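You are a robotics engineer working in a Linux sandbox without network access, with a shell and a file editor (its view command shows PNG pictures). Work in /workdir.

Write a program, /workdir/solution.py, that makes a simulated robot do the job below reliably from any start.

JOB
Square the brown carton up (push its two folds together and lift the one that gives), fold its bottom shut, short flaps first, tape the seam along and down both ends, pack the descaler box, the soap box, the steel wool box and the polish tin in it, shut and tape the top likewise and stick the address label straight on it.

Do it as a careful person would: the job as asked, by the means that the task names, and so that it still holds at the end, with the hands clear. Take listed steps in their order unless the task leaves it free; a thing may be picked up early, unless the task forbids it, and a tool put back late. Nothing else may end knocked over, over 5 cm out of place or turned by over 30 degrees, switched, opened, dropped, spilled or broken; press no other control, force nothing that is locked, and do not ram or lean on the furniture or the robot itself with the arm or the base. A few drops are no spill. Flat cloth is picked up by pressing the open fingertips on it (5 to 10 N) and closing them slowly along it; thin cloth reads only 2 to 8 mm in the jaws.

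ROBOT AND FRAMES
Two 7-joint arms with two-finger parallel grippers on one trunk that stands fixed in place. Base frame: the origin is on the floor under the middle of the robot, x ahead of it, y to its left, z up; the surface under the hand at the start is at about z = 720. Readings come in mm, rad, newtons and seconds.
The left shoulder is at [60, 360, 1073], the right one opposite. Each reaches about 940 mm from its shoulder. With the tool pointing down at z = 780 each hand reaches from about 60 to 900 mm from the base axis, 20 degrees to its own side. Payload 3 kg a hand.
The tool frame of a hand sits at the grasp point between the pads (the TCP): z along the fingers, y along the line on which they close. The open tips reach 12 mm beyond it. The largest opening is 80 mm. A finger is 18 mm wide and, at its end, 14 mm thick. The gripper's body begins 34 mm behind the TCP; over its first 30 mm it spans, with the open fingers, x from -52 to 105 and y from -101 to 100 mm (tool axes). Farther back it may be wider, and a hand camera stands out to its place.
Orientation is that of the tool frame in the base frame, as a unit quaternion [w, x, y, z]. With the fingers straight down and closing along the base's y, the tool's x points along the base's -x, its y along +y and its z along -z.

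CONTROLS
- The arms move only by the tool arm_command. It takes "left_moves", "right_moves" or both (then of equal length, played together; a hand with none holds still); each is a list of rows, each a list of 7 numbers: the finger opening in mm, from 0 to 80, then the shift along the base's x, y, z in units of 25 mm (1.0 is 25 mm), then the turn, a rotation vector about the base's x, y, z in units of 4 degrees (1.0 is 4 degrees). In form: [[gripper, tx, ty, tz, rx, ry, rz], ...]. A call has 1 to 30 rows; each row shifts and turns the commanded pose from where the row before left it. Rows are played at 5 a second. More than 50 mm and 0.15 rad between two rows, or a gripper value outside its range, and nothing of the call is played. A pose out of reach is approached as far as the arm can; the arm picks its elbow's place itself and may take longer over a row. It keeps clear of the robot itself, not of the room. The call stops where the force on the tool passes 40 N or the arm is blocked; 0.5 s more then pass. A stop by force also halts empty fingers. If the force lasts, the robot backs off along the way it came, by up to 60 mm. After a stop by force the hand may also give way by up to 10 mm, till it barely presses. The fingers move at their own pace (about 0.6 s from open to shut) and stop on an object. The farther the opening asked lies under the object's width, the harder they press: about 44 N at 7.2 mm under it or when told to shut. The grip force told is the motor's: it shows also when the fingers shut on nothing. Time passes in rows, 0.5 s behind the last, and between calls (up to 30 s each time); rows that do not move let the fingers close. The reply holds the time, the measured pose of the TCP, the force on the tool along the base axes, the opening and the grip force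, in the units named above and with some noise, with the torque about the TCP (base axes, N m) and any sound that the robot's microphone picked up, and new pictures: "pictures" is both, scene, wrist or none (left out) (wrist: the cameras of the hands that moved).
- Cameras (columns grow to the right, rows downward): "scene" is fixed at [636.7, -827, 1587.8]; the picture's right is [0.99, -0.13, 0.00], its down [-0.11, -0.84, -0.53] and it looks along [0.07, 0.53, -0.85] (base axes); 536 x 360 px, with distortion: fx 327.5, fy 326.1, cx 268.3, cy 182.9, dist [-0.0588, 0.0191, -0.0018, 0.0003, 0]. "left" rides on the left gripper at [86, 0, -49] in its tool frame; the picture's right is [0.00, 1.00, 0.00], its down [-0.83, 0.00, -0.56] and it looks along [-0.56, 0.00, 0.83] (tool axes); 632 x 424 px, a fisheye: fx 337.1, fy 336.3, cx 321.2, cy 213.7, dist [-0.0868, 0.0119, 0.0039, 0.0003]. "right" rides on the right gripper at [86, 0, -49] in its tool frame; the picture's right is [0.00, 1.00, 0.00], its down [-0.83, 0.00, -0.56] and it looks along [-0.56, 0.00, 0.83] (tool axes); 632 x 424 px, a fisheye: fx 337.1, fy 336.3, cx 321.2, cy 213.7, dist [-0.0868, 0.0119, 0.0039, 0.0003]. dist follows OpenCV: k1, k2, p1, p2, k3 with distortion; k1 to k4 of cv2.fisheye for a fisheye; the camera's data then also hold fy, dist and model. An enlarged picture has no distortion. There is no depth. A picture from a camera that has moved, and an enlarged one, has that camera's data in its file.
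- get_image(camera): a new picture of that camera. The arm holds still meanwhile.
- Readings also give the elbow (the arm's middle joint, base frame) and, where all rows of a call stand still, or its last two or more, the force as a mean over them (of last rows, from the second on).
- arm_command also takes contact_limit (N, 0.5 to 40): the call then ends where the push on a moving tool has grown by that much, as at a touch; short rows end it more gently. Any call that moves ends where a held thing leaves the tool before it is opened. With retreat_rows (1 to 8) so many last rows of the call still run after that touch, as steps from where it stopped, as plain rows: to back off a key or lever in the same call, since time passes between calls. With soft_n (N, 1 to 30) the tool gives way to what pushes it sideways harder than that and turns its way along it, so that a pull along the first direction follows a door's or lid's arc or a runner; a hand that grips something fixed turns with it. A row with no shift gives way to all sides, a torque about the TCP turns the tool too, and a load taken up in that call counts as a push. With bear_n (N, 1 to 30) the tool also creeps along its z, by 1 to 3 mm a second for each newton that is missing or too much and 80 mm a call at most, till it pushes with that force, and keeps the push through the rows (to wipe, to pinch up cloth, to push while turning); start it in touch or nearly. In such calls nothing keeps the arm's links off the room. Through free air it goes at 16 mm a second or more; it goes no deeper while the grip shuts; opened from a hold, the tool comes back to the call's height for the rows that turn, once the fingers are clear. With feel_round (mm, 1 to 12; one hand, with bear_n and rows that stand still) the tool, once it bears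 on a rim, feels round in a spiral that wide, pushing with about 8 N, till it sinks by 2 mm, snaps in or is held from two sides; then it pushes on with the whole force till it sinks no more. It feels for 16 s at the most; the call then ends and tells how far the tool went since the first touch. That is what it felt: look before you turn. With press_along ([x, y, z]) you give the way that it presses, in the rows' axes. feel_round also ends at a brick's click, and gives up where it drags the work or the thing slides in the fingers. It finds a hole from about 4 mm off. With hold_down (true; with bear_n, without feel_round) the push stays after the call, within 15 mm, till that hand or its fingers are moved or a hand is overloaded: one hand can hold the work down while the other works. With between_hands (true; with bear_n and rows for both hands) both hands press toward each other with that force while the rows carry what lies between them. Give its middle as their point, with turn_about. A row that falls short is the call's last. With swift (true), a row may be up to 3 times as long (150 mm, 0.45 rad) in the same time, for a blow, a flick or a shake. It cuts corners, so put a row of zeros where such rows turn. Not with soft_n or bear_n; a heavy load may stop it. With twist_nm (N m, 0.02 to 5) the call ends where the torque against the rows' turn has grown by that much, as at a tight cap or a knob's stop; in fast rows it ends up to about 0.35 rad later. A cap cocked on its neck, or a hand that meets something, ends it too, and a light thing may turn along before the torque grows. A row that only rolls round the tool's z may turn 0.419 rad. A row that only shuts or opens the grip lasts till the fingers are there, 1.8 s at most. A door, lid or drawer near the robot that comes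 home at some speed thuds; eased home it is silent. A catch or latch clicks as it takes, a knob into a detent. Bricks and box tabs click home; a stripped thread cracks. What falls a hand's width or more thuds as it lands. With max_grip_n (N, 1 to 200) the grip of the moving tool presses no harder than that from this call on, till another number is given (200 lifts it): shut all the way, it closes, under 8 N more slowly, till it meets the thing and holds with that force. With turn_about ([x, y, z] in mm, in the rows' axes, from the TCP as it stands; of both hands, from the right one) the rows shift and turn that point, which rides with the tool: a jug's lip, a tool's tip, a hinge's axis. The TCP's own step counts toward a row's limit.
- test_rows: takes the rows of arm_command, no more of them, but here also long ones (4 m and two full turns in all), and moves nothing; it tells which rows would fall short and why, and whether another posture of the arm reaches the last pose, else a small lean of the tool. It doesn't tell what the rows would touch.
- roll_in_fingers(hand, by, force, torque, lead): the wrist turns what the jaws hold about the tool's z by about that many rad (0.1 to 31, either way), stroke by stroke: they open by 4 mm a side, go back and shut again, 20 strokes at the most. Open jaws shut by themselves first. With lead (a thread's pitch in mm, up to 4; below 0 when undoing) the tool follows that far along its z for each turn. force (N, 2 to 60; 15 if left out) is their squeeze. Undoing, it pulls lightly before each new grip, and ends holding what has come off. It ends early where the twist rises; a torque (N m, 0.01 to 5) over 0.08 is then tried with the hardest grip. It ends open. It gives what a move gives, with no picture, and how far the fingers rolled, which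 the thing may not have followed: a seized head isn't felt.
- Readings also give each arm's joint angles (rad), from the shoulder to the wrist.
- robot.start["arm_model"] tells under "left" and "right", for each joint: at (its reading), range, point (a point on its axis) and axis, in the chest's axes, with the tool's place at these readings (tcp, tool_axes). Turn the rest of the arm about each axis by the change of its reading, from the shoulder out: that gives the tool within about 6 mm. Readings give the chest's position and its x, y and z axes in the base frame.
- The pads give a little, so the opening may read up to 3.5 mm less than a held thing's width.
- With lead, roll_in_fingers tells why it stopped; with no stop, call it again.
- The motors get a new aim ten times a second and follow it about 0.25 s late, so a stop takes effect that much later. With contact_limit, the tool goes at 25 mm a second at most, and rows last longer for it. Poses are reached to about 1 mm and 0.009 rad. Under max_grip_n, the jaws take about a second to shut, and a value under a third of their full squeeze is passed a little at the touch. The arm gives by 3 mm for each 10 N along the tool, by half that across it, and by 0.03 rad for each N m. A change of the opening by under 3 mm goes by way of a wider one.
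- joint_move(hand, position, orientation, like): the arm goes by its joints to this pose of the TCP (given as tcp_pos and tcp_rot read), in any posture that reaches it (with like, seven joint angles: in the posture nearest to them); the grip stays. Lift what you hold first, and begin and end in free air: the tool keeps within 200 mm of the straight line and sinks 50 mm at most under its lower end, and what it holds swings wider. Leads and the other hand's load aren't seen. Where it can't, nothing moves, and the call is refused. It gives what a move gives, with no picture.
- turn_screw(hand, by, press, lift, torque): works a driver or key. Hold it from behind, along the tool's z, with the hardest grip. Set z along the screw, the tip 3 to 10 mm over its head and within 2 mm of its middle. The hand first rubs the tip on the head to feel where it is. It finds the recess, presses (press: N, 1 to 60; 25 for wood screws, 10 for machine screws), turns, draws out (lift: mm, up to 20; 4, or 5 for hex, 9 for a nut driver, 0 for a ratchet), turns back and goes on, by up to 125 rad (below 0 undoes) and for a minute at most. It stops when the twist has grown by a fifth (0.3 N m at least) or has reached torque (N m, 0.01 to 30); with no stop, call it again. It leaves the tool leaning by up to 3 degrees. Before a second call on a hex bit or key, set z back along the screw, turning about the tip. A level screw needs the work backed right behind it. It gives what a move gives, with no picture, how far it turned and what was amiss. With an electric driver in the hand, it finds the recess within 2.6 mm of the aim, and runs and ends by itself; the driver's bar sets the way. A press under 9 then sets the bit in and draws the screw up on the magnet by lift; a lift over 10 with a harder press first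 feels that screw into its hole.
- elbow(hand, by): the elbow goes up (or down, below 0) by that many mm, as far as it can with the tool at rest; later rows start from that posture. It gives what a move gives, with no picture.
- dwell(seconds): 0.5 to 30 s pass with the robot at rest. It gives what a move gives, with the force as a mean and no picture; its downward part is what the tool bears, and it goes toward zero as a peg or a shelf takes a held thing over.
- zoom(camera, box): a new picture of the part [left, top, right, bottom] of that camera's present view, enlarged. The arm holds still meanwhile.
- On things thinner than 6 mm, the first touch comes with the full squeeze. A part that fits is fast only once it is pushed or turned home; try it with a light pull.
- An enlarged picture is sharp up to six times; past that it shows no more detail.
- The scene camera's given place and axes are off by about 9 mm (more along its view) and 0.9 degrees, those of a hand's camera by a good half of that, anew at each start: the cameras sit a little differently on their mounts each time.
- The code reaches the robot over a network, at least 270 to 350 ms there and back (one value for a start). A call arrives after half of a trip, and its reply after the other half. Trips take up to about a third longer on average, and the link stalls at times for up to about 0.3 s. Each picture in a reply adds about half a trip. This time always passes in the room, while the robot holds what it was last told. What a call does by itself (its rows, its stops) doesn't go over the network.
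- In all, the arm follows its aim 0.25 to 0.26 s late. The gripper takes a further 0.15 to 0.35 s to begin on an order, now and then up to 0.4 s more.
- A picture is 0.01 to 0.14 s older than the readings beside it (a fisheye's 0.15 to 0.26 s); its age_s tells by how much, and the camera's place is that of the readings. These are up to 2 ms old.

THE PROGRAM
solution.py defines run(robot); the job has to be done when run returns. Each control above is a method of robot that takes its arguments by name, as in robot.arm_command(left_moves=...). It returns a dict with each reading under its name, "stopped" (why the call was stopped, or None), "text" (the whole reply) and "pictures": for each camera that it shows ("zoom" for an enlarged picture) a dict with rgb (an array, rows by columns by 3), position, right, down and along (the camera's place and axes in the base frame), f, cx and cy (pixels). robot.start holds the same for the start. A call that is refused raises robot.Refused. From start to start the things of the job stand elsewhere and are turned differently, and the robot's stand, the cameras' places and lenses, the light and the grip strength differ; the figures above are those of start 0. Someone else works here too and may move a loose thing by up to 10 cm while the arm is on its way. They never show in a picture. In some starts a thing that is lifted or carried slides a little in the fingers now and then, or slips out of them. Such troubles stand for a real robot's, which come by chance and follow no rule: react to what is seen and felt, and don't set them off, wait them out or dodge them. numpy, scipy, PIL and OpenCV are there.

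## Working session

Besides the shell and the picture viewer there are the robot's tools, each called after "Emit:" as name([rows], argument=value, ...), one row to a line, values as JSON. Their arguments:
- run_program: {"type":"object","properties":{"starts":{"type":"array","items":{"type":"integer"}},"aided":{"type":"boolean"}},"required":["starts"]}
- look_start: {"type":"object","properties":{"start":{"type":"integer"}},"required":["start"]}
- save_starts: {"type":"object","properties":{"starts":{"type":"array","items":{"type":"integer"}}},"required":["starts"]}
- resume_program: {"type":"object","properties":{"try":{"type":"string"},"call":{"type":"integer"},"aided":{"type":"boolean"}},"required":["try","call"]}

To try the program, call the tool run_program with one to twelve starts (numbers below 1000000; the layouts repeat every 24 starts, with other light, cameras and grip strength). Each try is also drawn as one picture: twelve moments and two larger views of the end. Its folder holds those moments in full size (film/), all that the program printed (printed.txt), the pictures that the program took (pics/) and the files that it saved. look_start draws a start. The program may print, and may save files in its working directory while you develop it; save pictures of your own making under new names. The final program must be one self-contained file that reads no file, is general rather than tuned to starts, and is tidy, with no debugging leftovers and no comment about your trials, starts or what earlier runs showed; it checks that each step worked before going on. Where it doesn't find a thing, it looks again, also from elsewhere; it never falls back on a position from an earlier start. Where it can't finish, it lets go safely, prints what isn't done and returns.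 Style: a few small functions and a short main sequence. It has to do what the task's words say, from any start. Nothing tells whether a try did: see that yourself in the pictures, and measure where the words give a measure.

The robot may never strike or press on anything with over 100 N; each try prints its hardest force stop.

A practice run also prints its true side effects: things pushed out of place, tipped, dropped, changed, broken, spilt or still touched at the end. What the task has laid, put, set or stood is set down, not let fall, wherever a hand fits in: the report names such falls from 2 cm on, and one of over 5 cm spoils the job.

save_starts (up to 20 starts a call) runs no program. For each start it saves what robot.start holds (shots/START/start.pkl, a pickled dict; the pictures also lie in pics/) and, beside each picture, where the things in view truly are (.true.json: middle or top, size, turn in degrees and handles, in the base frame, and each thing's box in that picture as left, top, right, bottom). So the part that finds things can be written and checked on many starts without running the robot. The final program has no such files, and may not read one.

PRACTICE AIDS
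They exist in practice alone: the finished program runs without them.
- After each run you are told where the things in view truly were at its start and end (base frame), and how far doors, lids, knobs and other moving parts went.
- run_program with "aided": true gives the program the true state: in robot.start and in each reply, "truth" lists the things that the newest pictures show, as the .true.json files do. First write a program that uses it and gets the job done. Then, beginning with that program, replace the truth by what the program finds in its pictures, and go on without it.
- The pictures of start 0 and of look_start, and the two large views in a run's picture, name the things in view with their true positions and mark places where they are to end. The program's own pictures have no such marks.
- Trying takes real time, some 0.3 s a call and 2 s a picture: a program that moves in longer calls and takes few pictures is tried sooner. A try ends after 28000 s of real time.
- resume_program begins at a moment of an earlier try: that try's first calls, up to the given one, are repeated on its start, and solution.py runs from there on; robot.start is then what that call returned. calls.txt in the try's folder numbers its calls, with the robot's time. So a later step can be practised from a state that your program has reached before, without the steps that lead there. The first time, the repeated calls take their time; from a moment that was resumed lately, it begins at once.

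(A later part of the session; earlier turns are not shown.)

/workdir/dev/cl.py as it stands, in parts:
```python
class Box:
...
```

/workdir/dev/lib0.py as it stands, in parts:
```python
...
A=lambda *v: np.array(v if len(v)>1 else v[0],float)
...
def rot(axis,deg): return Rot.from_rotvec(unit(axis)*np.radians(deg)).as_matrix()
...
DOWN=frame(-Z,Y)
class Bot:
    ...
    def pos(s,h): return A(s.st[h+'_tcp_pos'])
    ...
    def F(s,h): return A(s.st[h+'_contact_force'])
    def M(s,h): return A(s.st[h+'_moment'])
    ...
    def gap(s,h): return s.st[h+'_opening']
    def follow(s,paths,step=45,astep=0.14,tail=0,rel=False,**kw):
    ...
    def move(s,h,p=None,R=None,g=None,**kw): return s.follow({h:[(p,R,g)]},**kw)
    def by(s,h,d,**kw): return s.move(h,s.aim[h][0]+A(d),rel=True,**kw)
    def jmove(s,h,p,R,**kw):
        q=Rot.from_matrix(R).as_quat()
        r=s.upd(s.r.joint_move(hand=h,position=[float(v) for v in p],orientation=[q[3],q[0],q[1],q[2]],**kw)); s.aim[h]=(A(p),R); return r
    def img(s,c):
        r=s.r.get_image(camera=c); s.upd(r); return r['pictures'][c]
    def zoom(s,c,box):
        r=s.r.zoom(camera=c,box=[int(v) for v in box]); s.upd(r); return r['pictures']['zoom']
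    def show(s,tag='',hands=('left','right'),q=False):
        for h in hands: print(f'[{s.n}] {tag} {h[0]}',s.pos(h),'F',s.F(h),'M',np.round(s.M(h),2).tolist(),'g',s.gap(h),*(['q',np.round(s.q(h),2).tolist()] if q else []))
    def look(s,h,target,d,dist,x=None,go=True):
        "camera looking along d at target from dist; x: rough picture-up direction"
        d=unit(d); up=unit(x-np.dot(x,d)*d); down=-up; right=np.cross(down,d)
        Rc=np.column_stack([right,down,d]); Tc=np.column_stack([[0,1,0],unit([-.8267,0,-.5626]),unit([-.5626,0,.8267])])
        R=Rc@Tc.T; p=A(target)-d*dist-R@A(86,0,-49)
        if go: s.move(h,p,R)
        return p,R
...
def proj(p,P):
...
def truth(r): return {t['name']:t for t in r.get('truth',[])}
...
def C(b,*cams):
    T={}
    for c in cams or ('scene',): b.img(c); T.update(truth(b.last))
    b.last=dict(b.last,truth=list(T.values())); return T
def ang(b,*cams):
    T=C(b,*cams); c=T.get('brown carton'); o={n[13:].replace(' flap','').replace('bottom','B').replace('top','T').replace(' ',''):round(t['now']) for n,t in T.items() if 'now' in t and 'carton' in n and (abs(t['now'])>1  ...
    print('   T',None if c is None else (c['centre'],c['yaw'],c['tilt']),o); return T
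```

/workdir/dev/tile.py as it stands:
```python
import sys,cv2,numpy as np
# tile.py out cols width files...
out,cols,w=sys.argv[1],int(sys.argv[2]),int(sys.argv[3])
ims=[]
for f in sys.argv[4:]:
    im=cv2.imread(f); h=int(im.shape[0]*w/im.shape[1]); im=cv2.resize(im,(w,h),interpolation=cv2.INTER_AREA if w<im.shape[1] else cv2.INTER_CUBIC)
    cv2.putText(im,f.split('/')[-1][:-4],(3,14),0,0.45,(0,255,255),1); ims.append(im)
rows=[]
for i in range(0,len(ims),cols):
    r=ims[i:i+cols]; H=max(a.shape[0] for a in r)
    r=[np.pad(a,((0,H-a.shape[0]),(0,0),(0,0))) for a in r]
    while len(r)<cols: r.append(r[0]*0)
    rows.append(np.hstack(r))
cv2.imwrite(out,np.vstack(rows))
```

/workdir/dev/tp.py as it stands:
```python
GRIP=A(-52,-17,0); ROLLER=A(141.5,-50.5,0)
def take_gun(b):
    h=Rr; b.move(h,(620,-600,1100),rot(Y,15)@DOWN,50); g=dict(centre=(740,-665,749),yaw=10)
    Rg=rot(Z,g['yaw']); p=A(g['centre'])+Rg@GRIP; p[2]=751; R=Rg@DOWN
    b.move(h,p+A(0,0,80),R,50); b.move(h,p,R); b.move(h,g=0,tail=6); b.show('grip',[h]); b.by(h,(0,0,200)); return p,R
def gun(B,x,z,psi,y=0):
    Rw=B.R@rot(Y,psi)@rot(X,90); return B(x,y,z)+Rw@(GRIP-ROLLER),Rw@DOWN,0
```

Emit:
resume_program(try="046_start21", call=262, aided=true)

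```text
start 21: the program ran to its end; ended at 617 s after 46 calls; force stops 0; side effects: parcel back top is still touched; parcel front top is still touched; picture: runs/047_start21/film.png
truly, at the start (base frame, mm): brown carton middle [710.0, -250.0, 722.0], turned -90.0 degrees; descaler box middle [735.0, 70.0, 751.0], turned 0.0 degrees; brown carton inside top [665.0, -250.0, 808.0], turned -90.0 degrees; soap box middle [625.0, 70.0, 742.0], turned 0.0 degrees; steel wool box middle [735.0, -22.0, 747.0], turned 0.0 degrees; polish tin middle [625.0, -22.0, 741.0], turned -90.0 degrees; address label middle [884.0, 25.0, 795.0], turned -90.0 degrees; brown carton back bottom flap middle [616.0, -420.0, 732.0], turned to 0.0 degrees (shut 90.0, open 0.0); brown carton back wall middle [710.0, -420.0, 732.0], turned to 178.0 degrees (shut 90.0, open 0.0); grey board middle [680.0, 25.0, 723.0], turned -90.0 degrees; brown carton front bottom flap middle [616.0, -250.0, 722.0], turned to 0.0 degrees (shut 90.0, open 0.0); brown carton left bottom flap middle [620.0, -215.0, 729.0], turned to 0.0 degrees (shut 90.0, open 0.0); brown carton left wall middle [710.0, -215.0, 729.0], turned to 2.0 degrees (shut 90.0, open 0.0); brown carton back top flap middle [804.0, -420.0, 732.0], turned to 0.0 degrees (shut 90.0, open 0.0); orange t-shirt middle [678.0, 315.0, 751.0]; brown carton front top flap middle [804.0, -250.0, 722.0], turned to 0.0 degrees (shut 90.0, open 0.0)
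truly, at the end (base frame, mm): brown carton middle [641.0, -246.0, 772.0], turned -2.0 degrees; descaler box middle [645.0, -302.0, 780.0], turned 87.0 degrees; soap box middle [644.0, -294.0, 739.0], turned 87.0 degrees; steel wool box middle [730.0, -300.0, 748.0], turned 90.0 degrees; address label middle [884.0, 25.0, 795.0], turned -90.0 degrees; brown carton back top flap middle [641.0, -376.0, 823.0], turned to 89.8 degrees (shut 90.0, open 0.0); brown carton front top flap middle [639.0, -289.0, 823.0], turned to 90.3 degrees (shut 90.0, open 0.0); brown carton left top flap middle [562.0, -328.0, 818.0], turned to 91.8 degrees (shut 90.0, open 0.0); brown carton right top flap middle [719.0, -338.0, 819.0], turned to 90.0 degrees (shut 90.0, open 0.0); brown carton back wall middle [639.0, -420.0, 772.0], turned to 92.2 degrees (shut 90.0, open 0.0); brown carton left wall middle [518.0, -328.0, 772.0], turned to 87.8 degrees (shut 90.0, open 0.0); brown carton right wall middle [762.0, -338.0, 772.0], turned to 87.8 degrees (shut 90.0, open 0.0); brown carton left bottom flap middle [562.0, -328.0, 725.0], turned to 89.7 degrees (shut 90.0, open 0.0); brown carton back bottom flap middle [641.0, -376.0, 722.0], turned to 90.0 degrees (shut 90.0, open 0.0); brown carton right bottom flap middle [719.0, -338.0, 725.0], turned to 89.7 degrees (shut 90.0, open 0.0); blue tape gun middle [737.0, -662.0, 749.0], turned 10.0 degrees
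truly, parts that move: brown carton back bottom flap turns from 90 (shut) to 0 (open) degrees: 0 at the start, 0 to 90.2 on the way, 90 at the end; brown carton back wall turns from 90 (shut) to 0 (open) degrees: 178 at the start, 92.2 to 178 on the way, 92.2 at the end; brown carton front bottom flap turns from 90 (shut) to 0 (open) degrees: 0 at the start, 0 to 90.2 on the way, 90 at the end; brown carton left bottom flap turns from 90 (shut) to 0 (open) degrees: 0 at the start, 0 to 89.9 on the way, 89.7 at the end; brown carton left wall turns from 90 (shut) to 0 (open) degrees: 2 at the start, 2 to 87.8 on the way, 87.8 at the end; brown carton back top flap turns from 90 (shut) to 0 (open) degrees: 0 at the start, -6.3 to 89.8 on the way, 89.8 at the end; brown carton front top flap turns from 90 (shut) to 0 (open) degrees: 0 at the start, -0.6 to 90.3 on the way, 90.3 at the end; brown carton left top flap turns from 90 (shut) to 0 (open) degrees: 8.4 at the start, 7.9 to 157.8 on the way, 91.8 at the end
he commanded pose is now the measured one
[24] p1 r [ 679.6 -356.8  837.9] F [-1.   0.   1.8] M [0.0, 0.0, -0.02] g 0.0 q [0.02, 0.54, -0.02, 1.95, 0.02, 0.65, 1.62]
   T ([643.0, -242.0, 772.0], -4.0, 90) {'rightT': 87, 'backT': -1, 'backwall': 92, 'rightwall': 88, 'rightB': 90, 'backB': 90, 'leftT': 92, 'leftB': 90, 'leftwall': 88}
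   T ([643.0, -242.0, 772.0], -4.0, 90) {'rightT': 47, 'backT': -1, 'rightwall': 88, 'backwall': 92, 'leftT': 92, 'rightB': 90, 'backB': 90, 'leftwall': 88, 'leftB': 90}
[29] hold r [ 713.8 -351.   832.8] F [-1.4 -0.1  5.5] M [-0.24, 0.06, 0.03] g 0.0 q [-0.16, 0.65, 0.12, 1.79, 0.4, 0.74, 1.28]
   T ([643.0, -243.0, 772.0], -4.0, 90) {'rightT': 93, 'rightwall': 88, 'rightB': 90, 'backT': -6, 'backwall': 92, 'backB': 90, 'leftT': 92, 'leftB': 90, 'leftwall': 88}
[33] 45 l [ 597.7 -276.3  882.5] F [-1.4  4.1  3.8] M [-0.01, -0.02, 0.03] g 0.1
[33] 45 r [ 714.2 -352.1  832.3] F [-0.6 -2.   4.8] M [-0.21, -0.03, 0.0] g 0.0
   T ([641.0, -246.0, 772.0], -2.0, 90) {'rightT': 94, 'frontT': 40, 'rightwall': 88, 'leftT': 92, 'rightB': 90, 'backT': -6, 'backwall': 92, 'backB': 90, 'leftwall': 88, 'leftB': 90}
[35] 90 l [ 596.3 -296.9  840.3] F [ 0.8 -1.   3.7] M [-0.01, -0.02, 0.01] g 0.1 q [0.61, 1.14, 0.36, 1.12, 0.82, 0.5, 1.53]
[35] 90 r [ 714.2 -352.   832.3] F [ 1.2 -1.5  4.6] M [-0.21, -0.03, -0.02] g 0.0 q [-0.16, 0.65, 0.12, 1.79, 0.4, 0.74, 1.27]
   T ([641.0, -246.0, 772.0], -2.0, 90) {'rightT': 94, 'frontT': 89, 'leftT': 92, 'rightwall': 88, 'leftwall': 88, 'rightB': 90, 'backT': -6, 'backwall': 92, 'leftB': 90, 'backB': 90}
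   T ([641.0, -246.0, 772.0], -2.0, 90) {'rightT': 94, 'frontT': 90, 'leftT': 92, 'rightwall': 88, 'leftwall': 88, 'rightB': 90, 'backT': -6, 'backwall': 92, 'leftB': 90, 'backB': 90}
   T ([641.0, -246.0, 772.0], -2.0, 90) {'frontT': 90, 'leftT': 92, 'leftwall': 88, 'leftB': 90, 'rightT': 90, 'backwall': 92, 'backB': 90, 'rightB': 90, 'rightwall': 88}
[44] r r [ 673.9 -495.3  896.6] F [ 1.3 -0.7  0.4] M [-0.05, 0.04, -0.01] g 0.0 q [-0.81, 0.7, 0.49, 1.69, 0.46, 1.16, -2.18]
[45] 90 l [ 596.5 -297.6  838.9] F [-1.3  1.3 11.4] M [-0.01, 0.04, 0.01] g 0.1 q [0.61, 1.14, 0.37, 1.11, 0.82, 0.5, 1.53]
[45] 90 r [ 678.6 -370.5  839.8] F [ 1.4 -3.8  5.7] M [-0.03, -0.02, 0.0] g 0.0 q [-0.68, 0.73, 0.55, 1.85, 0.54, 0.88, -2.15]
   T ([641.0, -246.0, 772.0], -2.0, 90) {'backT': 90, 'frontT': 90, 'leftT': 92, 'rightT': 90, 'backwall': 92, 'leftwall': 88, 'rightwall': 88, 'leftB': 90, 'backB': 90, 'rightB': 90}
```

```bash
cd /workdir; cp dev/e1.py dev/top.py; head -24 runs/047_start21/printed.txt | cut -c1-250
cat > dev/e1.py <<'EOF'
def run(robot):
    b=Bot(robot); h=Rr; b.grip[L]=0; b.grip[h]=0; d=0
    B=Box((639.5,-333),-2,818)
    b.move(h,bear_n=14,press_along=[0,0,-1],hold_down=True,tail=6)
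    b.by(L,(0,0,22),tail=1); b.by(L,B.R@A(0,-31,0),step=20); b.by(L,(0,0,-25),contact_limit=4); b.move(L,bear_n=16,press_along=[0,0,-1],hold_down=True,tail=6); b.show('held',q=1); ang(b)
    b.by(h,(0,-10,30)); b.by(h,(0,-120,80)); ang(b)
    Rg=rot(Z,10); p0=A(737,-662,751)+Rg@GRIP; R0=Rg@DOWN
    b.move(h,p0+A(0,0,150),R0,50); b.move(h,p0,R0); b.move(h,g=0,tail=6,max_grip_n=200); b.show('grip',[h]); b.by(h,(0,0,200))
    def G(x,z,psi):
        Rw=B.R@rot(Y,psi)@rot(X,90); return B(x,0,z)+Rw@(GRIP-ROLLER+A(0,0,2)),Rw@rot(Y,-d)@DOWN,0
    def where(tag):
        Rw=b.R(h)@DOWN.T@rot(Y,d); P=B.R.T@(b.pos(h)-Rw@(GRIP-ROLLER+A(0,0,2))-B.c); print(tag,b.n,'roller',P,'F',b.F(h),'M',round(b.M(h)[1],2),'FL',b.F(L)); return P
    def snap(x):
        pic=b.img('scene'); u,v=proj(pic,B(x,0,0)); b.zoom('scene',(u-70,v-55,u+70,v+55))
    p,R,_=G(170,50,50); b.move(h,p+A(-60,-180,0),R)
    b.follow({h:[G(170,50,50),G(165,0,65),G(150,-55,85)]},tail=2); where('far')
    b.move(h,*G(125,-55,85),contact_limit=4); x=where('touch')[0]
    b.move(h,bear_n=5,press_along=[-1,0,0],hold_down=True,tail=3); x=where('bear')[0]
    b.move(h,*G(x,-2,85),step=6,bear_n=5,press_along=[-1,0,0],hold_down=True); x=where('up')[0]; dx=x-135.25
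    b.follow({h:[G(121+(dx+14)*np.cos(np.radians(a)),3+14*np.sin(np.radians(a)),85-a/6) for a in range(15,91,15)]+[G(108,17,68)]},tail=2); where('corner')
    b.move(h,bear_n=8,press_along=[0,0,-1],hold_down=True,tail=4); x=where('bear')[0]
    b.by(L,(0,0,22),tail=2); b.by(L,B.R@A(0,72,0),step=20); b.by(L,(0,0,-25),contact_limit=4); b.move(L,bear_n=16,press_along=[0,0,-1],hold_down=True,tail=6); where('left')
    b.by(h,B.R@A(-109-x,0,0),step=8,bear_n=8,press_along=[0,0,-1],hold_down=True); x,_,z=where('top')
    b.follow({h:[G(x,z,psi) for psi in range(64,39,-4)]},tail=1); where('turned')
    b.move(h,bear_n=6,press_along=[0,0,-1],hold_down=True,tail=6); z=where('bear')[2]
    b.follow({h:[G(-121-13*np.sin(np.radians(a)),z-14+13*np.cos(np.radians(a)),40-a/6) for a in range(0,91,15)]+[G(-134,z-22,25)]},tail=2); P=where('corner')
    b.move(h,bear_n=5,press_along=[1,0,0],hold_down=True,tail=6); P=where('bear')
    b.by(h,(0,0,-58-P[2]),step=6,bear_n=5,press_along=[1,0,0],hold_down=True); P=where('down'); b.show('q',[h],1)
    r=b.follow({h:[G(P[0],-58,psi) for psi in range(28,53,3)]},tail=2); where('cut')
    b.move(h,*G(P[0]-30,-50,55))
    b.move(h,*G(-170,60,50)); p,R,_=G(-100,80,50); b.move(h,p+A(0,-150,0),R); 
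    b.move(h,p0+A(0,0,150),R0); b.by(h,(0,0,-135)); b.by(h,(0,0,-25),contact_limit=4); b.show('down',[h])
    b.move(h,g=50,tail=3); b.by(h,(0,0,200)); ang(b)
    b.by(L,(0,0,30)); b.by(L,(0,150,200)); snap(0); ang(b)
    b.jmove(L,(640,60,1050),DOWN,like=[0.436,0.442,0.07,1.602,-0.033,1.098,0.513])
    b.look(L,(860,25,790),A(.35,0,-1),230,x=X); b.img(L); print([t for n,t in truth(b.last).items() if 'label' in n])
    b.look(L,(850,25,790),A(1,0,-.7),220,x=Z); b.img(L); b.show('l',[L],1)
EOF
cat dev/lib0.py dev/cl.py dev/tp.py dev/e1.py > solution.py
```

```text
   T ([651.0, -241.0, 772.0], -1.0, 90) {'backT': -1, 'leftT': 9, 'rightT': -1, 'backwall': 92, 'leftwall': 88, 'rightwall': 88, 'frontB': 90, 'backB': 90, 'leftB': 90}
[3] j l [ 609.   -63.3 1050.3] F [-0.9  0.3  0.1] M [-0.03, 0.0, -0.04] g 0.1 q [0.16, 0.34, 0.43, 1.86, 0.98, 0.73, 1.4]
  STOP 7 touch
dz 2.4464910494132255
[8] p1 r [ 608.7 -355.4  812.2] F [1.2 2.6 3. ] M [0.0, 0.04, -0.02] g 0.1 q [0.01, 0.45, -0.0, 2.21, -0.0, 0.48, 1.6]
   T ([649.0, -242.0, 772.0], -1.0, 90) {'leftT': 107, 'backwall': 92, 'backT': -1, 'leftwall': 88, 'leftB': 90, 'backB': 90, 'rightB': 90, 'rightwall': 88, 'rightT': -1}
   T ([649.0, -242.0, 772.0], -1.0, 90) {'leftT': 57, 'backT': -1, 'leftwall': 88, 'backwall': 92, 'leftB': 90, 'rightT': -1, 'backB': 90, 'frontB': 90, 'rightwall': 88}
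[13] p2 r [ 532.1 -352.9  793.1] F [2.9 0.  2.6] M [-0.01, -0.13, -0.07] g 79.5
   T ([647.0, -242.0, 772.0], -1.0, 90) {'leftwall': 88, 'leftT': 132, 'leftB': 90, 'backwall': 92, 'backB': 90, 'frontB': 90, 'backT': -1, 'rightB': 90, 'rightwall': 88}
[17] sq r [ 535.4 -353.2  792.9] F [1.6 0.2 1.8] M [0.03, -0.06, -0.03] g 21.8 q [0.04, 0.36, -0.02, 2.46, 0.0, 0.31, 1.6]
   T ([652.0, -243.0, 772.0], -3.0, 90) {'leftT': 158, 'leftwall': 88, 'leftB': 90, 'backwall': 92, 'backB': 90, 'backT': -1, 'frontB': 90, 'rightB': 90, 'rightwall': 88}
   T ([651.0, -243.0, 772.0], -3.0, 90) {'leftT': 93, 'backT': -1, 'leftwall': 88, 'backwall': 92, 'leftB': 90, 'backB': 90, 'rightT': -1, 'rightB': 90, 'rightwall': 88}
  STOP 23 touch
dz -7.7000000000000455
  STOP 24 stopped in row 19 (right hand): the held thing left the tool; the commanded pose is now the measured one
[24] p1 r [ 679.6 -356.8  837.9] F [-1.   0.   1.8] M [0.0, 0.0, -0.02] g 0.0 q [0.02, 0.54, -0.02, 1.95, 0.02, 0.65, 1.62]
   T ([643.0, -242.0, 772.0], -4.0, 90) {'rightT': 87, 'backT': -1, 'backwall': 92, 'rightwall': 88, 'rightB': 90, 'backB': 90, 'leftT': 92, 'leftB': 90, 'leftwall': 88}
   T ([643.0, -242.0, 772.0], -4.0, 90) {'rightT': 47, 'backT': -1, 'rightwall': 88, 'backwall': 92, 'leftT': 92, 'rightB': 90, 'backB': 90, 'leftwall': 88, 'leftB': 90}
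[29] hold r [ 713.8 -351.   832.8] F [-1.4 -0.1  5.5] M [-0.24, 0.06, 0.03] g 0.0 q [-0.16, 0.65, 0.12, 1.79, 0.4, 0.74, 1.28]
   T ([643.0, -243.0, 772.0], -4.0, 90) {'rightT': 93, 'rightwall': 88, 'rightB': 90, 'backT': -6, 'backwall': 92, 'backB': 90, 'leftT': 92, 'leftB': 90, 'leftwall': 88}
[33] 45 l [ 597.7 -276.3  882.5] F [-1.4  4.1  3.8] M [-0.01, -0.02, 0.03] g 0.1
[33] 45 r [ 714.2 -352.1  832.3] F [-0.6 -2.   4.8] M [-0.21, -0.03, 0.0] g 0.0
   T ([641.0, -246.0, 772.0], -2.0, 90) {'rightT': 94, 'frontT': 40, 'rightwall': 88, 'leftT': 92, 'rightB': 90, 'backT': -6, 'backwall': 92, 'backB': 90, 'leftwall': 88, 'leftB': 90}
[35] 90 l [ 596.3 -296.9  840.3] F [ 0.8 -1.   3.7] M [-0.01, -0.02, 0.01] g 0.1 q [0.61, 1.14, 0.36, 1.12, 0.82, 0.5, 1.53]
```

Emit:
resume_program(try="047_start21", call=308, aided=true)

```text
start 21: the program ran to its end; ended at 717 s after 50 calls; force stops 0; side effects: none; picture: runs/048_start21/film.png
truly, at the start (base frame, mm): brown carton middle [710.0, -250.0, 722.0], turned -90.0 degrees; descaler box middle [735.0, 70.0, 751.0], turned 0.0 degrees; brown carton inside top [665.0, -250.0, 808.0], turned -90.0 degrees; soap box middle [625.0, 70.0, 742.0], turned 0.0 degrees; steel wool box middle [735.0, -22.0, 747.0], turned 0.0 degrees; polish tin middle [625.0, -22.0, 741.0], turned -90.0 degrees; address label middle [884.0, 25.0, 795.0], turned -90.0 degrees; brown carton back bottom flap middle [616.0, -420.0, 732.0], turned to 0.0 degrees (shut 90.0, open 0.0); brown carton back wall middle [710.0, -420.0, 732.0], turned to 178.0 degrees (shut 90.0, open 0.0); grey board middle [680.0, 25.0, 723.0], turned -90.0 degrees; brown carton front bottom flap middle [616.0, -250.0, 722.0], turned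 to 0.0 degrees (shut 90.0, open 0.0); brown carton left bottom flap middle [620.0, -215.0, 729.0], turned to 0.0 degrees (shut 90.0, open 0.0); brown carton left wall middle [710.0, -215.0, 729.0], turned to 2.0 degrees (shut 90.0, open 0.0); brown carton back top flap middle [804.0, -420.0, 732.0], turned to 0.0 degrees (shut 90.0, open 0.0); orange t-shirt middle [678.0, 315.0, 751.0]; brown carton front top flap middle [804.0, -250.0, 722.0], turned to 0.0 degrees (shut 90.0, open 0.0)
truly, at the end (base frame, mm): brown carton middle [670.0, -189.0, 772.0], turned -32.0 degrees; descaler box middle [646.0, -240.0, 780.0], turned 58.0 degrees; soap box middle [649.0, -233.0, 739.0], turned 57.0 degrees; polish tin middle [608.0, -303.0, 739.0], turned 180.0 degrees; address label middle [884.0, 25.0, 795.0], turned -90.0 degrees; grey board middle [680.0, 25.0, 723.0], turned -90.0 degrees; label feeder middle [910.0, 25.0, 757.0], turned -90.0 degrees; blue tape gun middle [781.0, -654.0, 749.0], turned 10.0 degrees; brown carton front top flap middle [652.0, -219.0, 849.0], turned to 53.4 degrees (shut 90.0, open 0.0); brown carton left top flap middle [561.0, -222.0, 818.0], turned to 91.7 degrees (shut 90.0, open 0.0); orange t-shirt middle [678.0, 315.0, 751.0]; wash basket middle [800.0, 305.0, 762.0], turned -90.0 degrees; brown carton left wall middle [523.0, -200.0, 772.0], turned to 87.8 degrees (shut 90.0, open 0.0); brown carton right top flap middle [693.0, -307.0, 820.0], turned to 88.9 degrees (shut 90.0, open 0.0); brown carton right bottom flap middle [693.0, -307.0, 725.0], turned to 89.7 degrees (shut 90.0, open 0.0); teal t-shirt middle [930.0, 302.0, 756.0]
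truly, parts that move: brown carton back bottom flap turns from 90 (shut) to 0 (open) degrees: 0 at the start, 0 to 90.1 on the way, 90 at the end; brown carton back wall turns from 90 (shut) to 0 (open) degrees: 178 at the start, 92.2 to 178 on the way, 92.2 at the end; brown carton front bottom flap turns from 90 (shut) to 0 (open) degrees: 0 at the start, 0 to 90.1 on the way, 90 at the end; brown carton left bottom flap turns from 90 (shut) to 0 (open) degrees: 0 at the start, 0 to 89.8 on the way, 89.7 at the end; brown carton left wall turns from 90 (shut) to 0 (open) degrees: 2 at the start, 2 to 87.8 on the way, 87.8 at the end; brown carton back top flap turns from 90 (shut) to 0 (open) degrees: 0 at the start, -6.3 to 90.3 on the way, 53 at the end; brown carton front top flap turns from 90 (shut) to 0 (open) degrees: 0 at the start, -0.6 to 90.3 on the way, 53.4 at the end; brown carton left top flap turns from 90 (shut) to 0 (open) degrees: 8.6 at the start, 8.6 to 157.8 on the way, 91.7 at the end
 'frontT': 88, 'backwall': 92, 'leftwall': 88, 'rightwall': 88, 'leftB': 90, 'backB': 90, 'rightB': 90}
   T ([641.0, -246.0, 772.0], -3.0, 90) {'leftT': 92, 'frontT': 88, 'backT': 90, 'leftwall': 88, 'leftB': 90, 'backwall': 92, 'rightT': 90, 'frontB': 90, 'backB': 90, 'rightB': 90}
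[12] grip r [ 689.9 -688.4  751.4] F [-0.8 -1.   0.3] M [-0.11, 0.31, 0.01] g 22.1
far 15 roller [151.1   2.9 -57. ] F [-0.4 -0.1 -3.7] M 0.12 FL [-5.5  1.1 17.3]
  STOP 16 touch
touch 16 roller [134.2   0.7 -56.1] F [ 0.9  0.6 -5.6] M -0.2 FL [-6.   1.8 16.8]
bear 17 roller [134.3   1.  -56.1] F [ 3.8 -0.1 -3. ] M -0.7 FL [-6.6  1.5 16.7]
up 18 roller [133.9  -1.9  -2.2] F [ 4.8  0.8 -4.6] M -0.82 FL [-5.3  1.  16.2]
corner 19 roller [108.4   0.5  18.3] F [ 7.7 -0.2 -4. ] M -1.23 FL [-4.7  0.5 16.9]
bear 20 roller [108.5   0.8   7.3] F [ 7.1  0.5 -3.1] M -1.23 FL [-5.6  1.4 16.5]
  STOP 23 touch
left 24 roller [101.6  -0.4 -10.1] F [ 1.9 -0.4 -3.9] M -0.35 FL [-6.7 -2.2 12.7]
top 25 roller [-121.4    0.3  -20.3] F [ 1.3 -0.7 -2. ] M 0.06 FL [-4.2 -2.9 15.5]
turned 26 roller [-122.7    1.7  -21.9] F [ 0.3  0.  -3.4] M 0.46 FL [-4.7 -1.  14.6]
bear 27 roller [-122.     0.9  -30.9] F [-0.2  0.2 -3.6] M 0.44 FL [-4.1 -0.7 16.4]
corner 28 roller [-133.5    0.4  -54.9] F [ 0.2 -0.5 -3.8] M 0.48 FL [-4.2 -1.  15.9]
bear 29 roller [-124.4    1.2  -54.9] F [ 0.1 -0.8 -4. ] M 0.49 FL [-2.2 -1.4 15.9]
down 30 roller [-121.7    1.4  -58.3] F [ 0.7  0.1 -3.2] M 0.5 FL [-4.3 -2.4 15.7]
[30] q r [ 356.4 -324.1  871.4] F [ 0.7  0.1 -3.2] M [0.1, 0.5, -0.02] g 22.0 q [-0.75, 0.42, 0.19, 2.62, 1.02, 1.57, -1.0]
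cut 31 roller [-113.9   -1.1  -53.3] F [-0.6 -0.7  3.6] M -0.47 FL [-3.5 -1.5 14. ]
[37] down r [ 688.  -687.1  741. ] F [-0.7 -0.2  0.2] M [-0.1, -0.47, -0.02] g 22.0
   T ([669.0, -193.0, 772.0], -30.0, 90) {'leftT': 92, 'backT': 90, 'frontT': 86, 'backwall': 92, 'leftwall': 88, 'rightT': 90, 'leftB': 90, 'backB': 90, 'frontB': 90}
   T ([670.0, -189.0, 772.0], -32.0, 90) {'frontT': 53, 'leftT': 92, 'backT': 53, 'leftwall': 88, 'rightT': 89, 'leftB': 90, 'frontB': 90, 'backwall': 92}
[{'name': 'address label', 'centre': [884.0, 25.0, 795.0], 'size': [76.0, 114.0, 0.0], 'yaw': -90.0, 'tilt': 0, 'foot_top_z': [794.0, 796.0]}, {'name': 'label feeder', 'centre': [910.0, 25.0, 757.0], 'size': [120.0, 118.0, 75.0], 'yaw': -90.0, 'tilt': 0, 'foot_top_z': [720.0, 795.0]}]
[50] l l [717.   27.2 828.5] F [-0.8 -0.2  0.2] M [0.01, -0.01, 0.0] g 0.1 q [0.7, 0.87, -0.11, 1.78, -2.44, 1.12, -0.24]
```

```bash
cd /workdir; head -8 runs/048_start21/printed.txt | cut -c1-250; ls runs/048_start21/film runs/048_start21/pics | tr '\n' ' '; sed -n '315,335p' runs/048_start21/calls.txt | tr '\n' ';'
```

```text
  STOP 4 touch
[5] held l [ 593.6 -329.8  838.8] F [-4.5 -2.3 15.1] M [-0.07, 0.06, 0.0] g 0.1 q [0.7, 1.25, 0.32, 0.91, 0.76, 0.55, 1.64]
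[5] held r [ 678.8 -370.4  839. ] F [-1.6 -1.7 14.4] M [-0.03, 0.04, -0.03] g 0.2 q [-0.68, 0.73, 0.55, 1.84, 0.54, 0.88, -2.15]
   T ([641.0, -246.0, 772.0], -3.0, 90) {'leftT': 92, 'backT': 90, 'rightT': 90, 'frontT': 88, 'backwall': 92, 'leftwall': 88, 'rightwall': 88, 'leftB': 90, 'backB': 90, 'rightB': 90}
   T ([641.0, -246.0, 772.0], -3.0, 90) {'leftT': 92, 'frontT': 88, 'backT': 90, 'leftwall': 88, 'leftB': 90, 'backwall': 92, 'rightT': 90, 'frontB': 90, 'backB': 90, 'rightB': 90}
[12] grip r [ 689.9 -688.4  751.4] F [-0.8 -1.   0.3] M [-0.11, 0.31, 0.01] g 22.1
far 15 roller [151.1   2.9 -57. ] F [-0.4 -0.1 -3.7] M 0.12 FL [-5.5  1.1 17.3]
  STOP 16 touch
runs/048_start21/film: 00_525s.png 01_554s.png 02_584s.png 03_616s.png 04_617s.png 05_626s.png 06_663s.png 07_698s.png 08_700s.png 09_704s.png 10_705s.png 11_717s.png  runs/048_start21/pics: 370_scene.json 370_scene.png 376_scene.json 376_scene.png 379_scene.json 379_scene.png 412_scene.json 412_scene.png 415_scene.json 415_scene.png 416_zoom.json 416_zoom.png 417_scene.json 417_scene.png 420_left.json 420_left.png 422_left.json 422_left.png 315 626.8 s arm_command;316 628.4 s arm_command;317 628.7 s get_image;318 632.0 s arm_command;319 633.9 s arm_command;320 636.5 s arm_command;321 638.4 s arm_command;322 642.0 s arm_command;323 645.2 s arm_command;324 647.2 s arm_command;325 648.9 s arm_command;326 651.5 s arm_command;327 654.2 s arm_command;328 656.0 s arm_command;329 657.5 s arm_command;330 659.1 s arm_command;331 660.3 s arm_command;332 662.6 s arm_command;333 669.0 s arm_command;334 671.4 s arm_command;335 673.6 s arm_command;
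```

View /workdir/runs/048_start21/film.png

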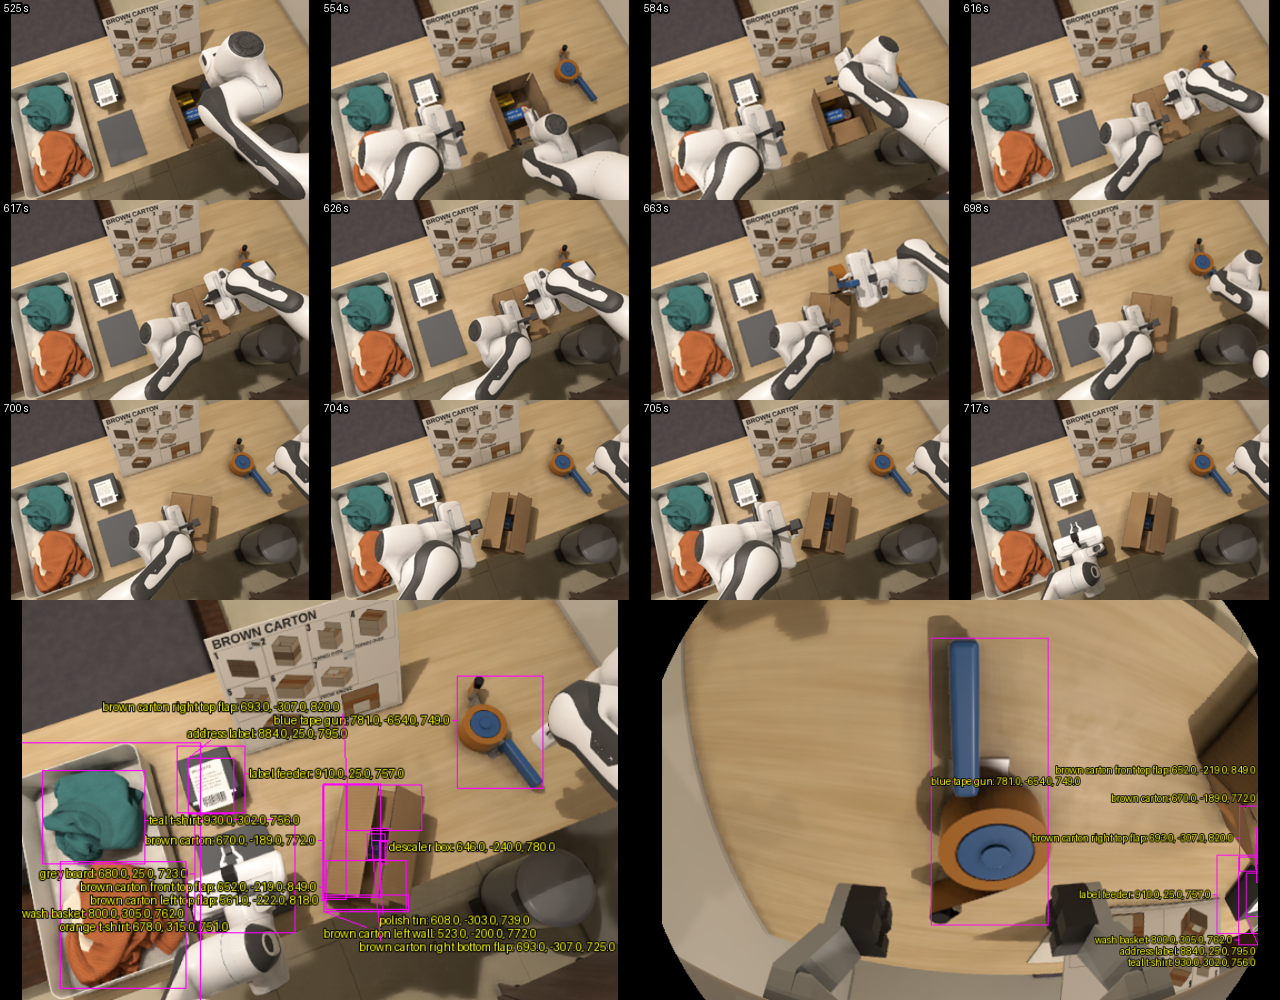

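```bash
cd /workdir; cp dev/e1.py dev/tape_top.py
cat > dev/e1.py <<'EOF'
def inhand(b,tag):
    h=Rr; t=C(b,h,'scene').get('blue tape gun'); o=f"{tag} {b.n} grip {b.gap(h)} {b.st['right_finger_force']} F {b.F(h)} M {np.round(b.M(h),2).tolist()}"
    if t:
        Rw=b.R(h)@DOWN.T; c=Rw.T@(A(t['centre'])-b.pos(h))+GRIP; k=Rw.T@(A(t['handles'][0])-b.pos(h))+GRIP; print(o,c,k)
    else: print(o,'no gun truth')
def run(robot):
    b=Bot(robot); h=Rr; b.grip[L]=0; b.grip[h]=0; d=0
    B=Box((639.5,-333),-2.5,818)
    Rg=rot(Z,10); p0=A(737,-662,751)+Rg@GRIP; R0=Rg@DOWN
    b.move(h,p0+A(0,0,150),R0,50); b.move(h,p0,R0); b.move(h,g=0,tail=6,max_grip_n=200); inhand(b,'grip'); b.by(h,(0,0,200)); inhand(b,'up')
    def G(x,z,psi):
        Rw=B.R@rot(Y,psi)@rot(X,90); return B(x,0,z)+Rw@(GRIP-ROLLER+A(0,0,2)),Rw@rot(Y,-d)@DOWN,0
    p,R,_=G(170,50,50); b.move(h,p+A(-60,-180,0),R); inhand(b,'turned')
    b.move(h,*G(170,50,50)); inhand(b,'over')
    b.follow({h:[G(165,0,65),G(150,-55,85)]},tail=2); inhand(b,'far')
EOF
cat dev/lib0.py dev/cl.py dev/tp.py dev/e1.py > solution.py
```

```text
(no output)
```

Emit:
resume_program(try="048_start21", call=317, aided=true)

```text
start 21: the program ran to its end; ended at 652 s after 17 calls; force stops 0; side effects: parcel back top is still touched; parcel front top is still touched; parcel gun is still touched; picture: runs/049_start21/film.png
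truly, at the start (base frame, mm): brown carton middle [710.0, -250.0, 722.0], turned -90.0 degrees; descaler box middle [735.0, 70.0, 751.0], turned 0.0 degrees; brown carton inside top [665.0, -250.0, 808.0], turned -90.0 degrees; soap box middle [625.0, 70.0, 742.0], turned 0.0 degrees; steel wool box middle [735.0, -22.0, 747.0], turned 0.0 degrees; polish tin middle [625.0, -22.0, 741.0], turned -90.0 degrees; address label middle [884.0, 25.0, 795.0], turned -90.0 degrees; brown carton back bottom flap middle [616.0, -420.0, 732.0], turned to 0.0 degrees (shut 90.0, open 0.0); brown carton back wall middle [710.0, -420.0, 732.0], turned to 178.0 degrees (shut 90.0, open 0.0); grey board middle [680.0, 25.0, 723.0], turned -90.0 degrees; brown carton front bottom flap middle [616.0, -250.0, 722.0], turned to 0.0 degrees (shut 90.0, open 0.0); brown carton left bottom flap middle [620.0, -215.0, 729.0], turned to 0.0 degrees (shut 90.0, open 0.0); brown carton left wall middle [710.0, -215.0, 729.0], turned to 2.0 degrees (shut 90.0, open 0.0); brown carton back top flap middle [804.0, -420.0, 732.0], turned to 0.0 degrees (shut 90.0, open 0.0); orange t-shirt middle [678.0, 315.0, 751.0]; brown carton front top flap middle [804.0, -250.0, 722.0], turned to 0.0 degrees (shut 90.0, open 0.0)
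truly, at the end (base frame, mm): brown carton middle [641.0, -246.0, 772.0], turned -3.0 degrees; descaler box middle [646.0, -302.0, 780.0], turned 87.0 degrees; address label middle [884.0, 25.0, 795.0], turned -90.0 degrees; brown carton left top flap middle [562.0, -328.0, 818.0], turned to 91.8 degrees (shut 90.0, open 0.0); brown carton front top flap middle [639.0, -289.0, 824.0], turned to 88.0 degrees (shut 90.0, open 0.0); brown carton back top flap middle [642.0, -376.0, 823.0], turned to 90.3 degrees (shut 90.0, open 0.0); blue tape gun middle [824.0, -342.0, 911.0], turned -5.0 degrees; brown carton left wall middle [519.0, -327.0, 772.0], turned to 87.8 degrees (shut 90.0, open 0.0); brown carton left bottom flap middle [562.0, -328.0, 725.0], turned to 89.8 degrees (shut 90.0, open 0.0); brown carton back wall middle [640.0, -419.0, 772.0], turned to 92.2 degrees (shut 90.0, open 0.0); brown carton right top flap middle [719.0, -337.0, 819.0], turned to 90.0 degrees (shut 90.0, open 0.0); brown carton back bottom flap middle [642.0, -376.0, 722.0], turned to 90.0 degrees (shut 90.0, open 0.0); brown carton right bottom flap middle [719.0, -337.0, 725.0], turned to 89.8 degrees (shut 90.0, open 0.0); brown carton right wall middle [762.0, -338.0, 772.0], turned to 87.8 degrees (shut 90.0, open 0.0); carton leaflet middle [1055.0, -280.0, 853.0], turned -90.0 degrees; grey board middle [680.0, 25.0, 723.0], turned -90.0 degrees
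truly, parts that move: brown carton back bottom flap turns from 90 (shut) to 0 (open) degrees: 0 at the start, 0 to 90 on the way, 90 at the end; brown carton back wall turns from 90 (shut) to 0 (open) degrees: 178 at the start, 92.2 to 178 on the way, 92.2 at the end; brown carton front bottom flap turns from 90 (shut) to 0 (open) degrees: 0 at the start, 0 to 90 on the way, 90 at the end; brown carton left bottom flap turns from 90 (shut) to 0 (open) degrees: 0 at the start, 0 to 89.8 on the way, 89.8 at the end; brown carton left wall turns from 90 (shut) to 0 (open) degrees: 2 at the start, 2 to 87.8 on the way, 87.8 at the end; brown carton back top flap turns from 90 (shut) to 0 (open) degrees: 0 at the start, 0 to 90.3 on the way, 90.3 at the end; brown carton front top flap turns from 90 (shut) to 0 (open) degrees: 0 at the start, 0 to 90.3 on the way, 88 at the end; brown carton left top flap turns from 90 (shut) to 0 (open) degrees: 91.8 at the start, 91.8 to 91.8 on the way, 91.8 at the end
grip 5 grip 21.9 44.9 F [-0.7  1.5  2.6] M [0.07, 0.29, -0.01] [-1.8  0.6 -3. ] [-95.3 -17.5  -3.4]
up 8 grip 21.9 44.6 F [-0.8 -0.5 -4.7] M [-0.15, 0.3, -0.02] [-2.4 -0.  -1.4] [-95.8 -16.9  -2.9]
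turned 11 grip 21.9 45.0 F [ 0.8 -1.2 -3.8] M [-0.03, 0.31, -0.03] [-1.5  0.8 -1.9] [-95.2 -17.2  -2.6]
over 14 grip 21.9 45.3 F [-0.6  0.  -3.9] M [0.02, 0.26, 0.01] [-1.3  0.4 -3.4] [-94.9 -17.6  -3.8]
far 17 grip 21.9 44.4 F [-0.5  0.1 -3.8] M [-0.01, 0.14, -0.04] [-1.4  0.  -3.1] [-95.2 -16.7  -3. ]
```

```bash
cd /workdir; python3 dev/tile.py view/a.png 3 520 $(ls runs/049_start21/pics/*right.png) runs/048_start21/pics/422_left.png; python3 dev/tile.py view/b.png 2 632 runs/048_start21/pics/42[02]_left.png
```

```text
(no output)
```

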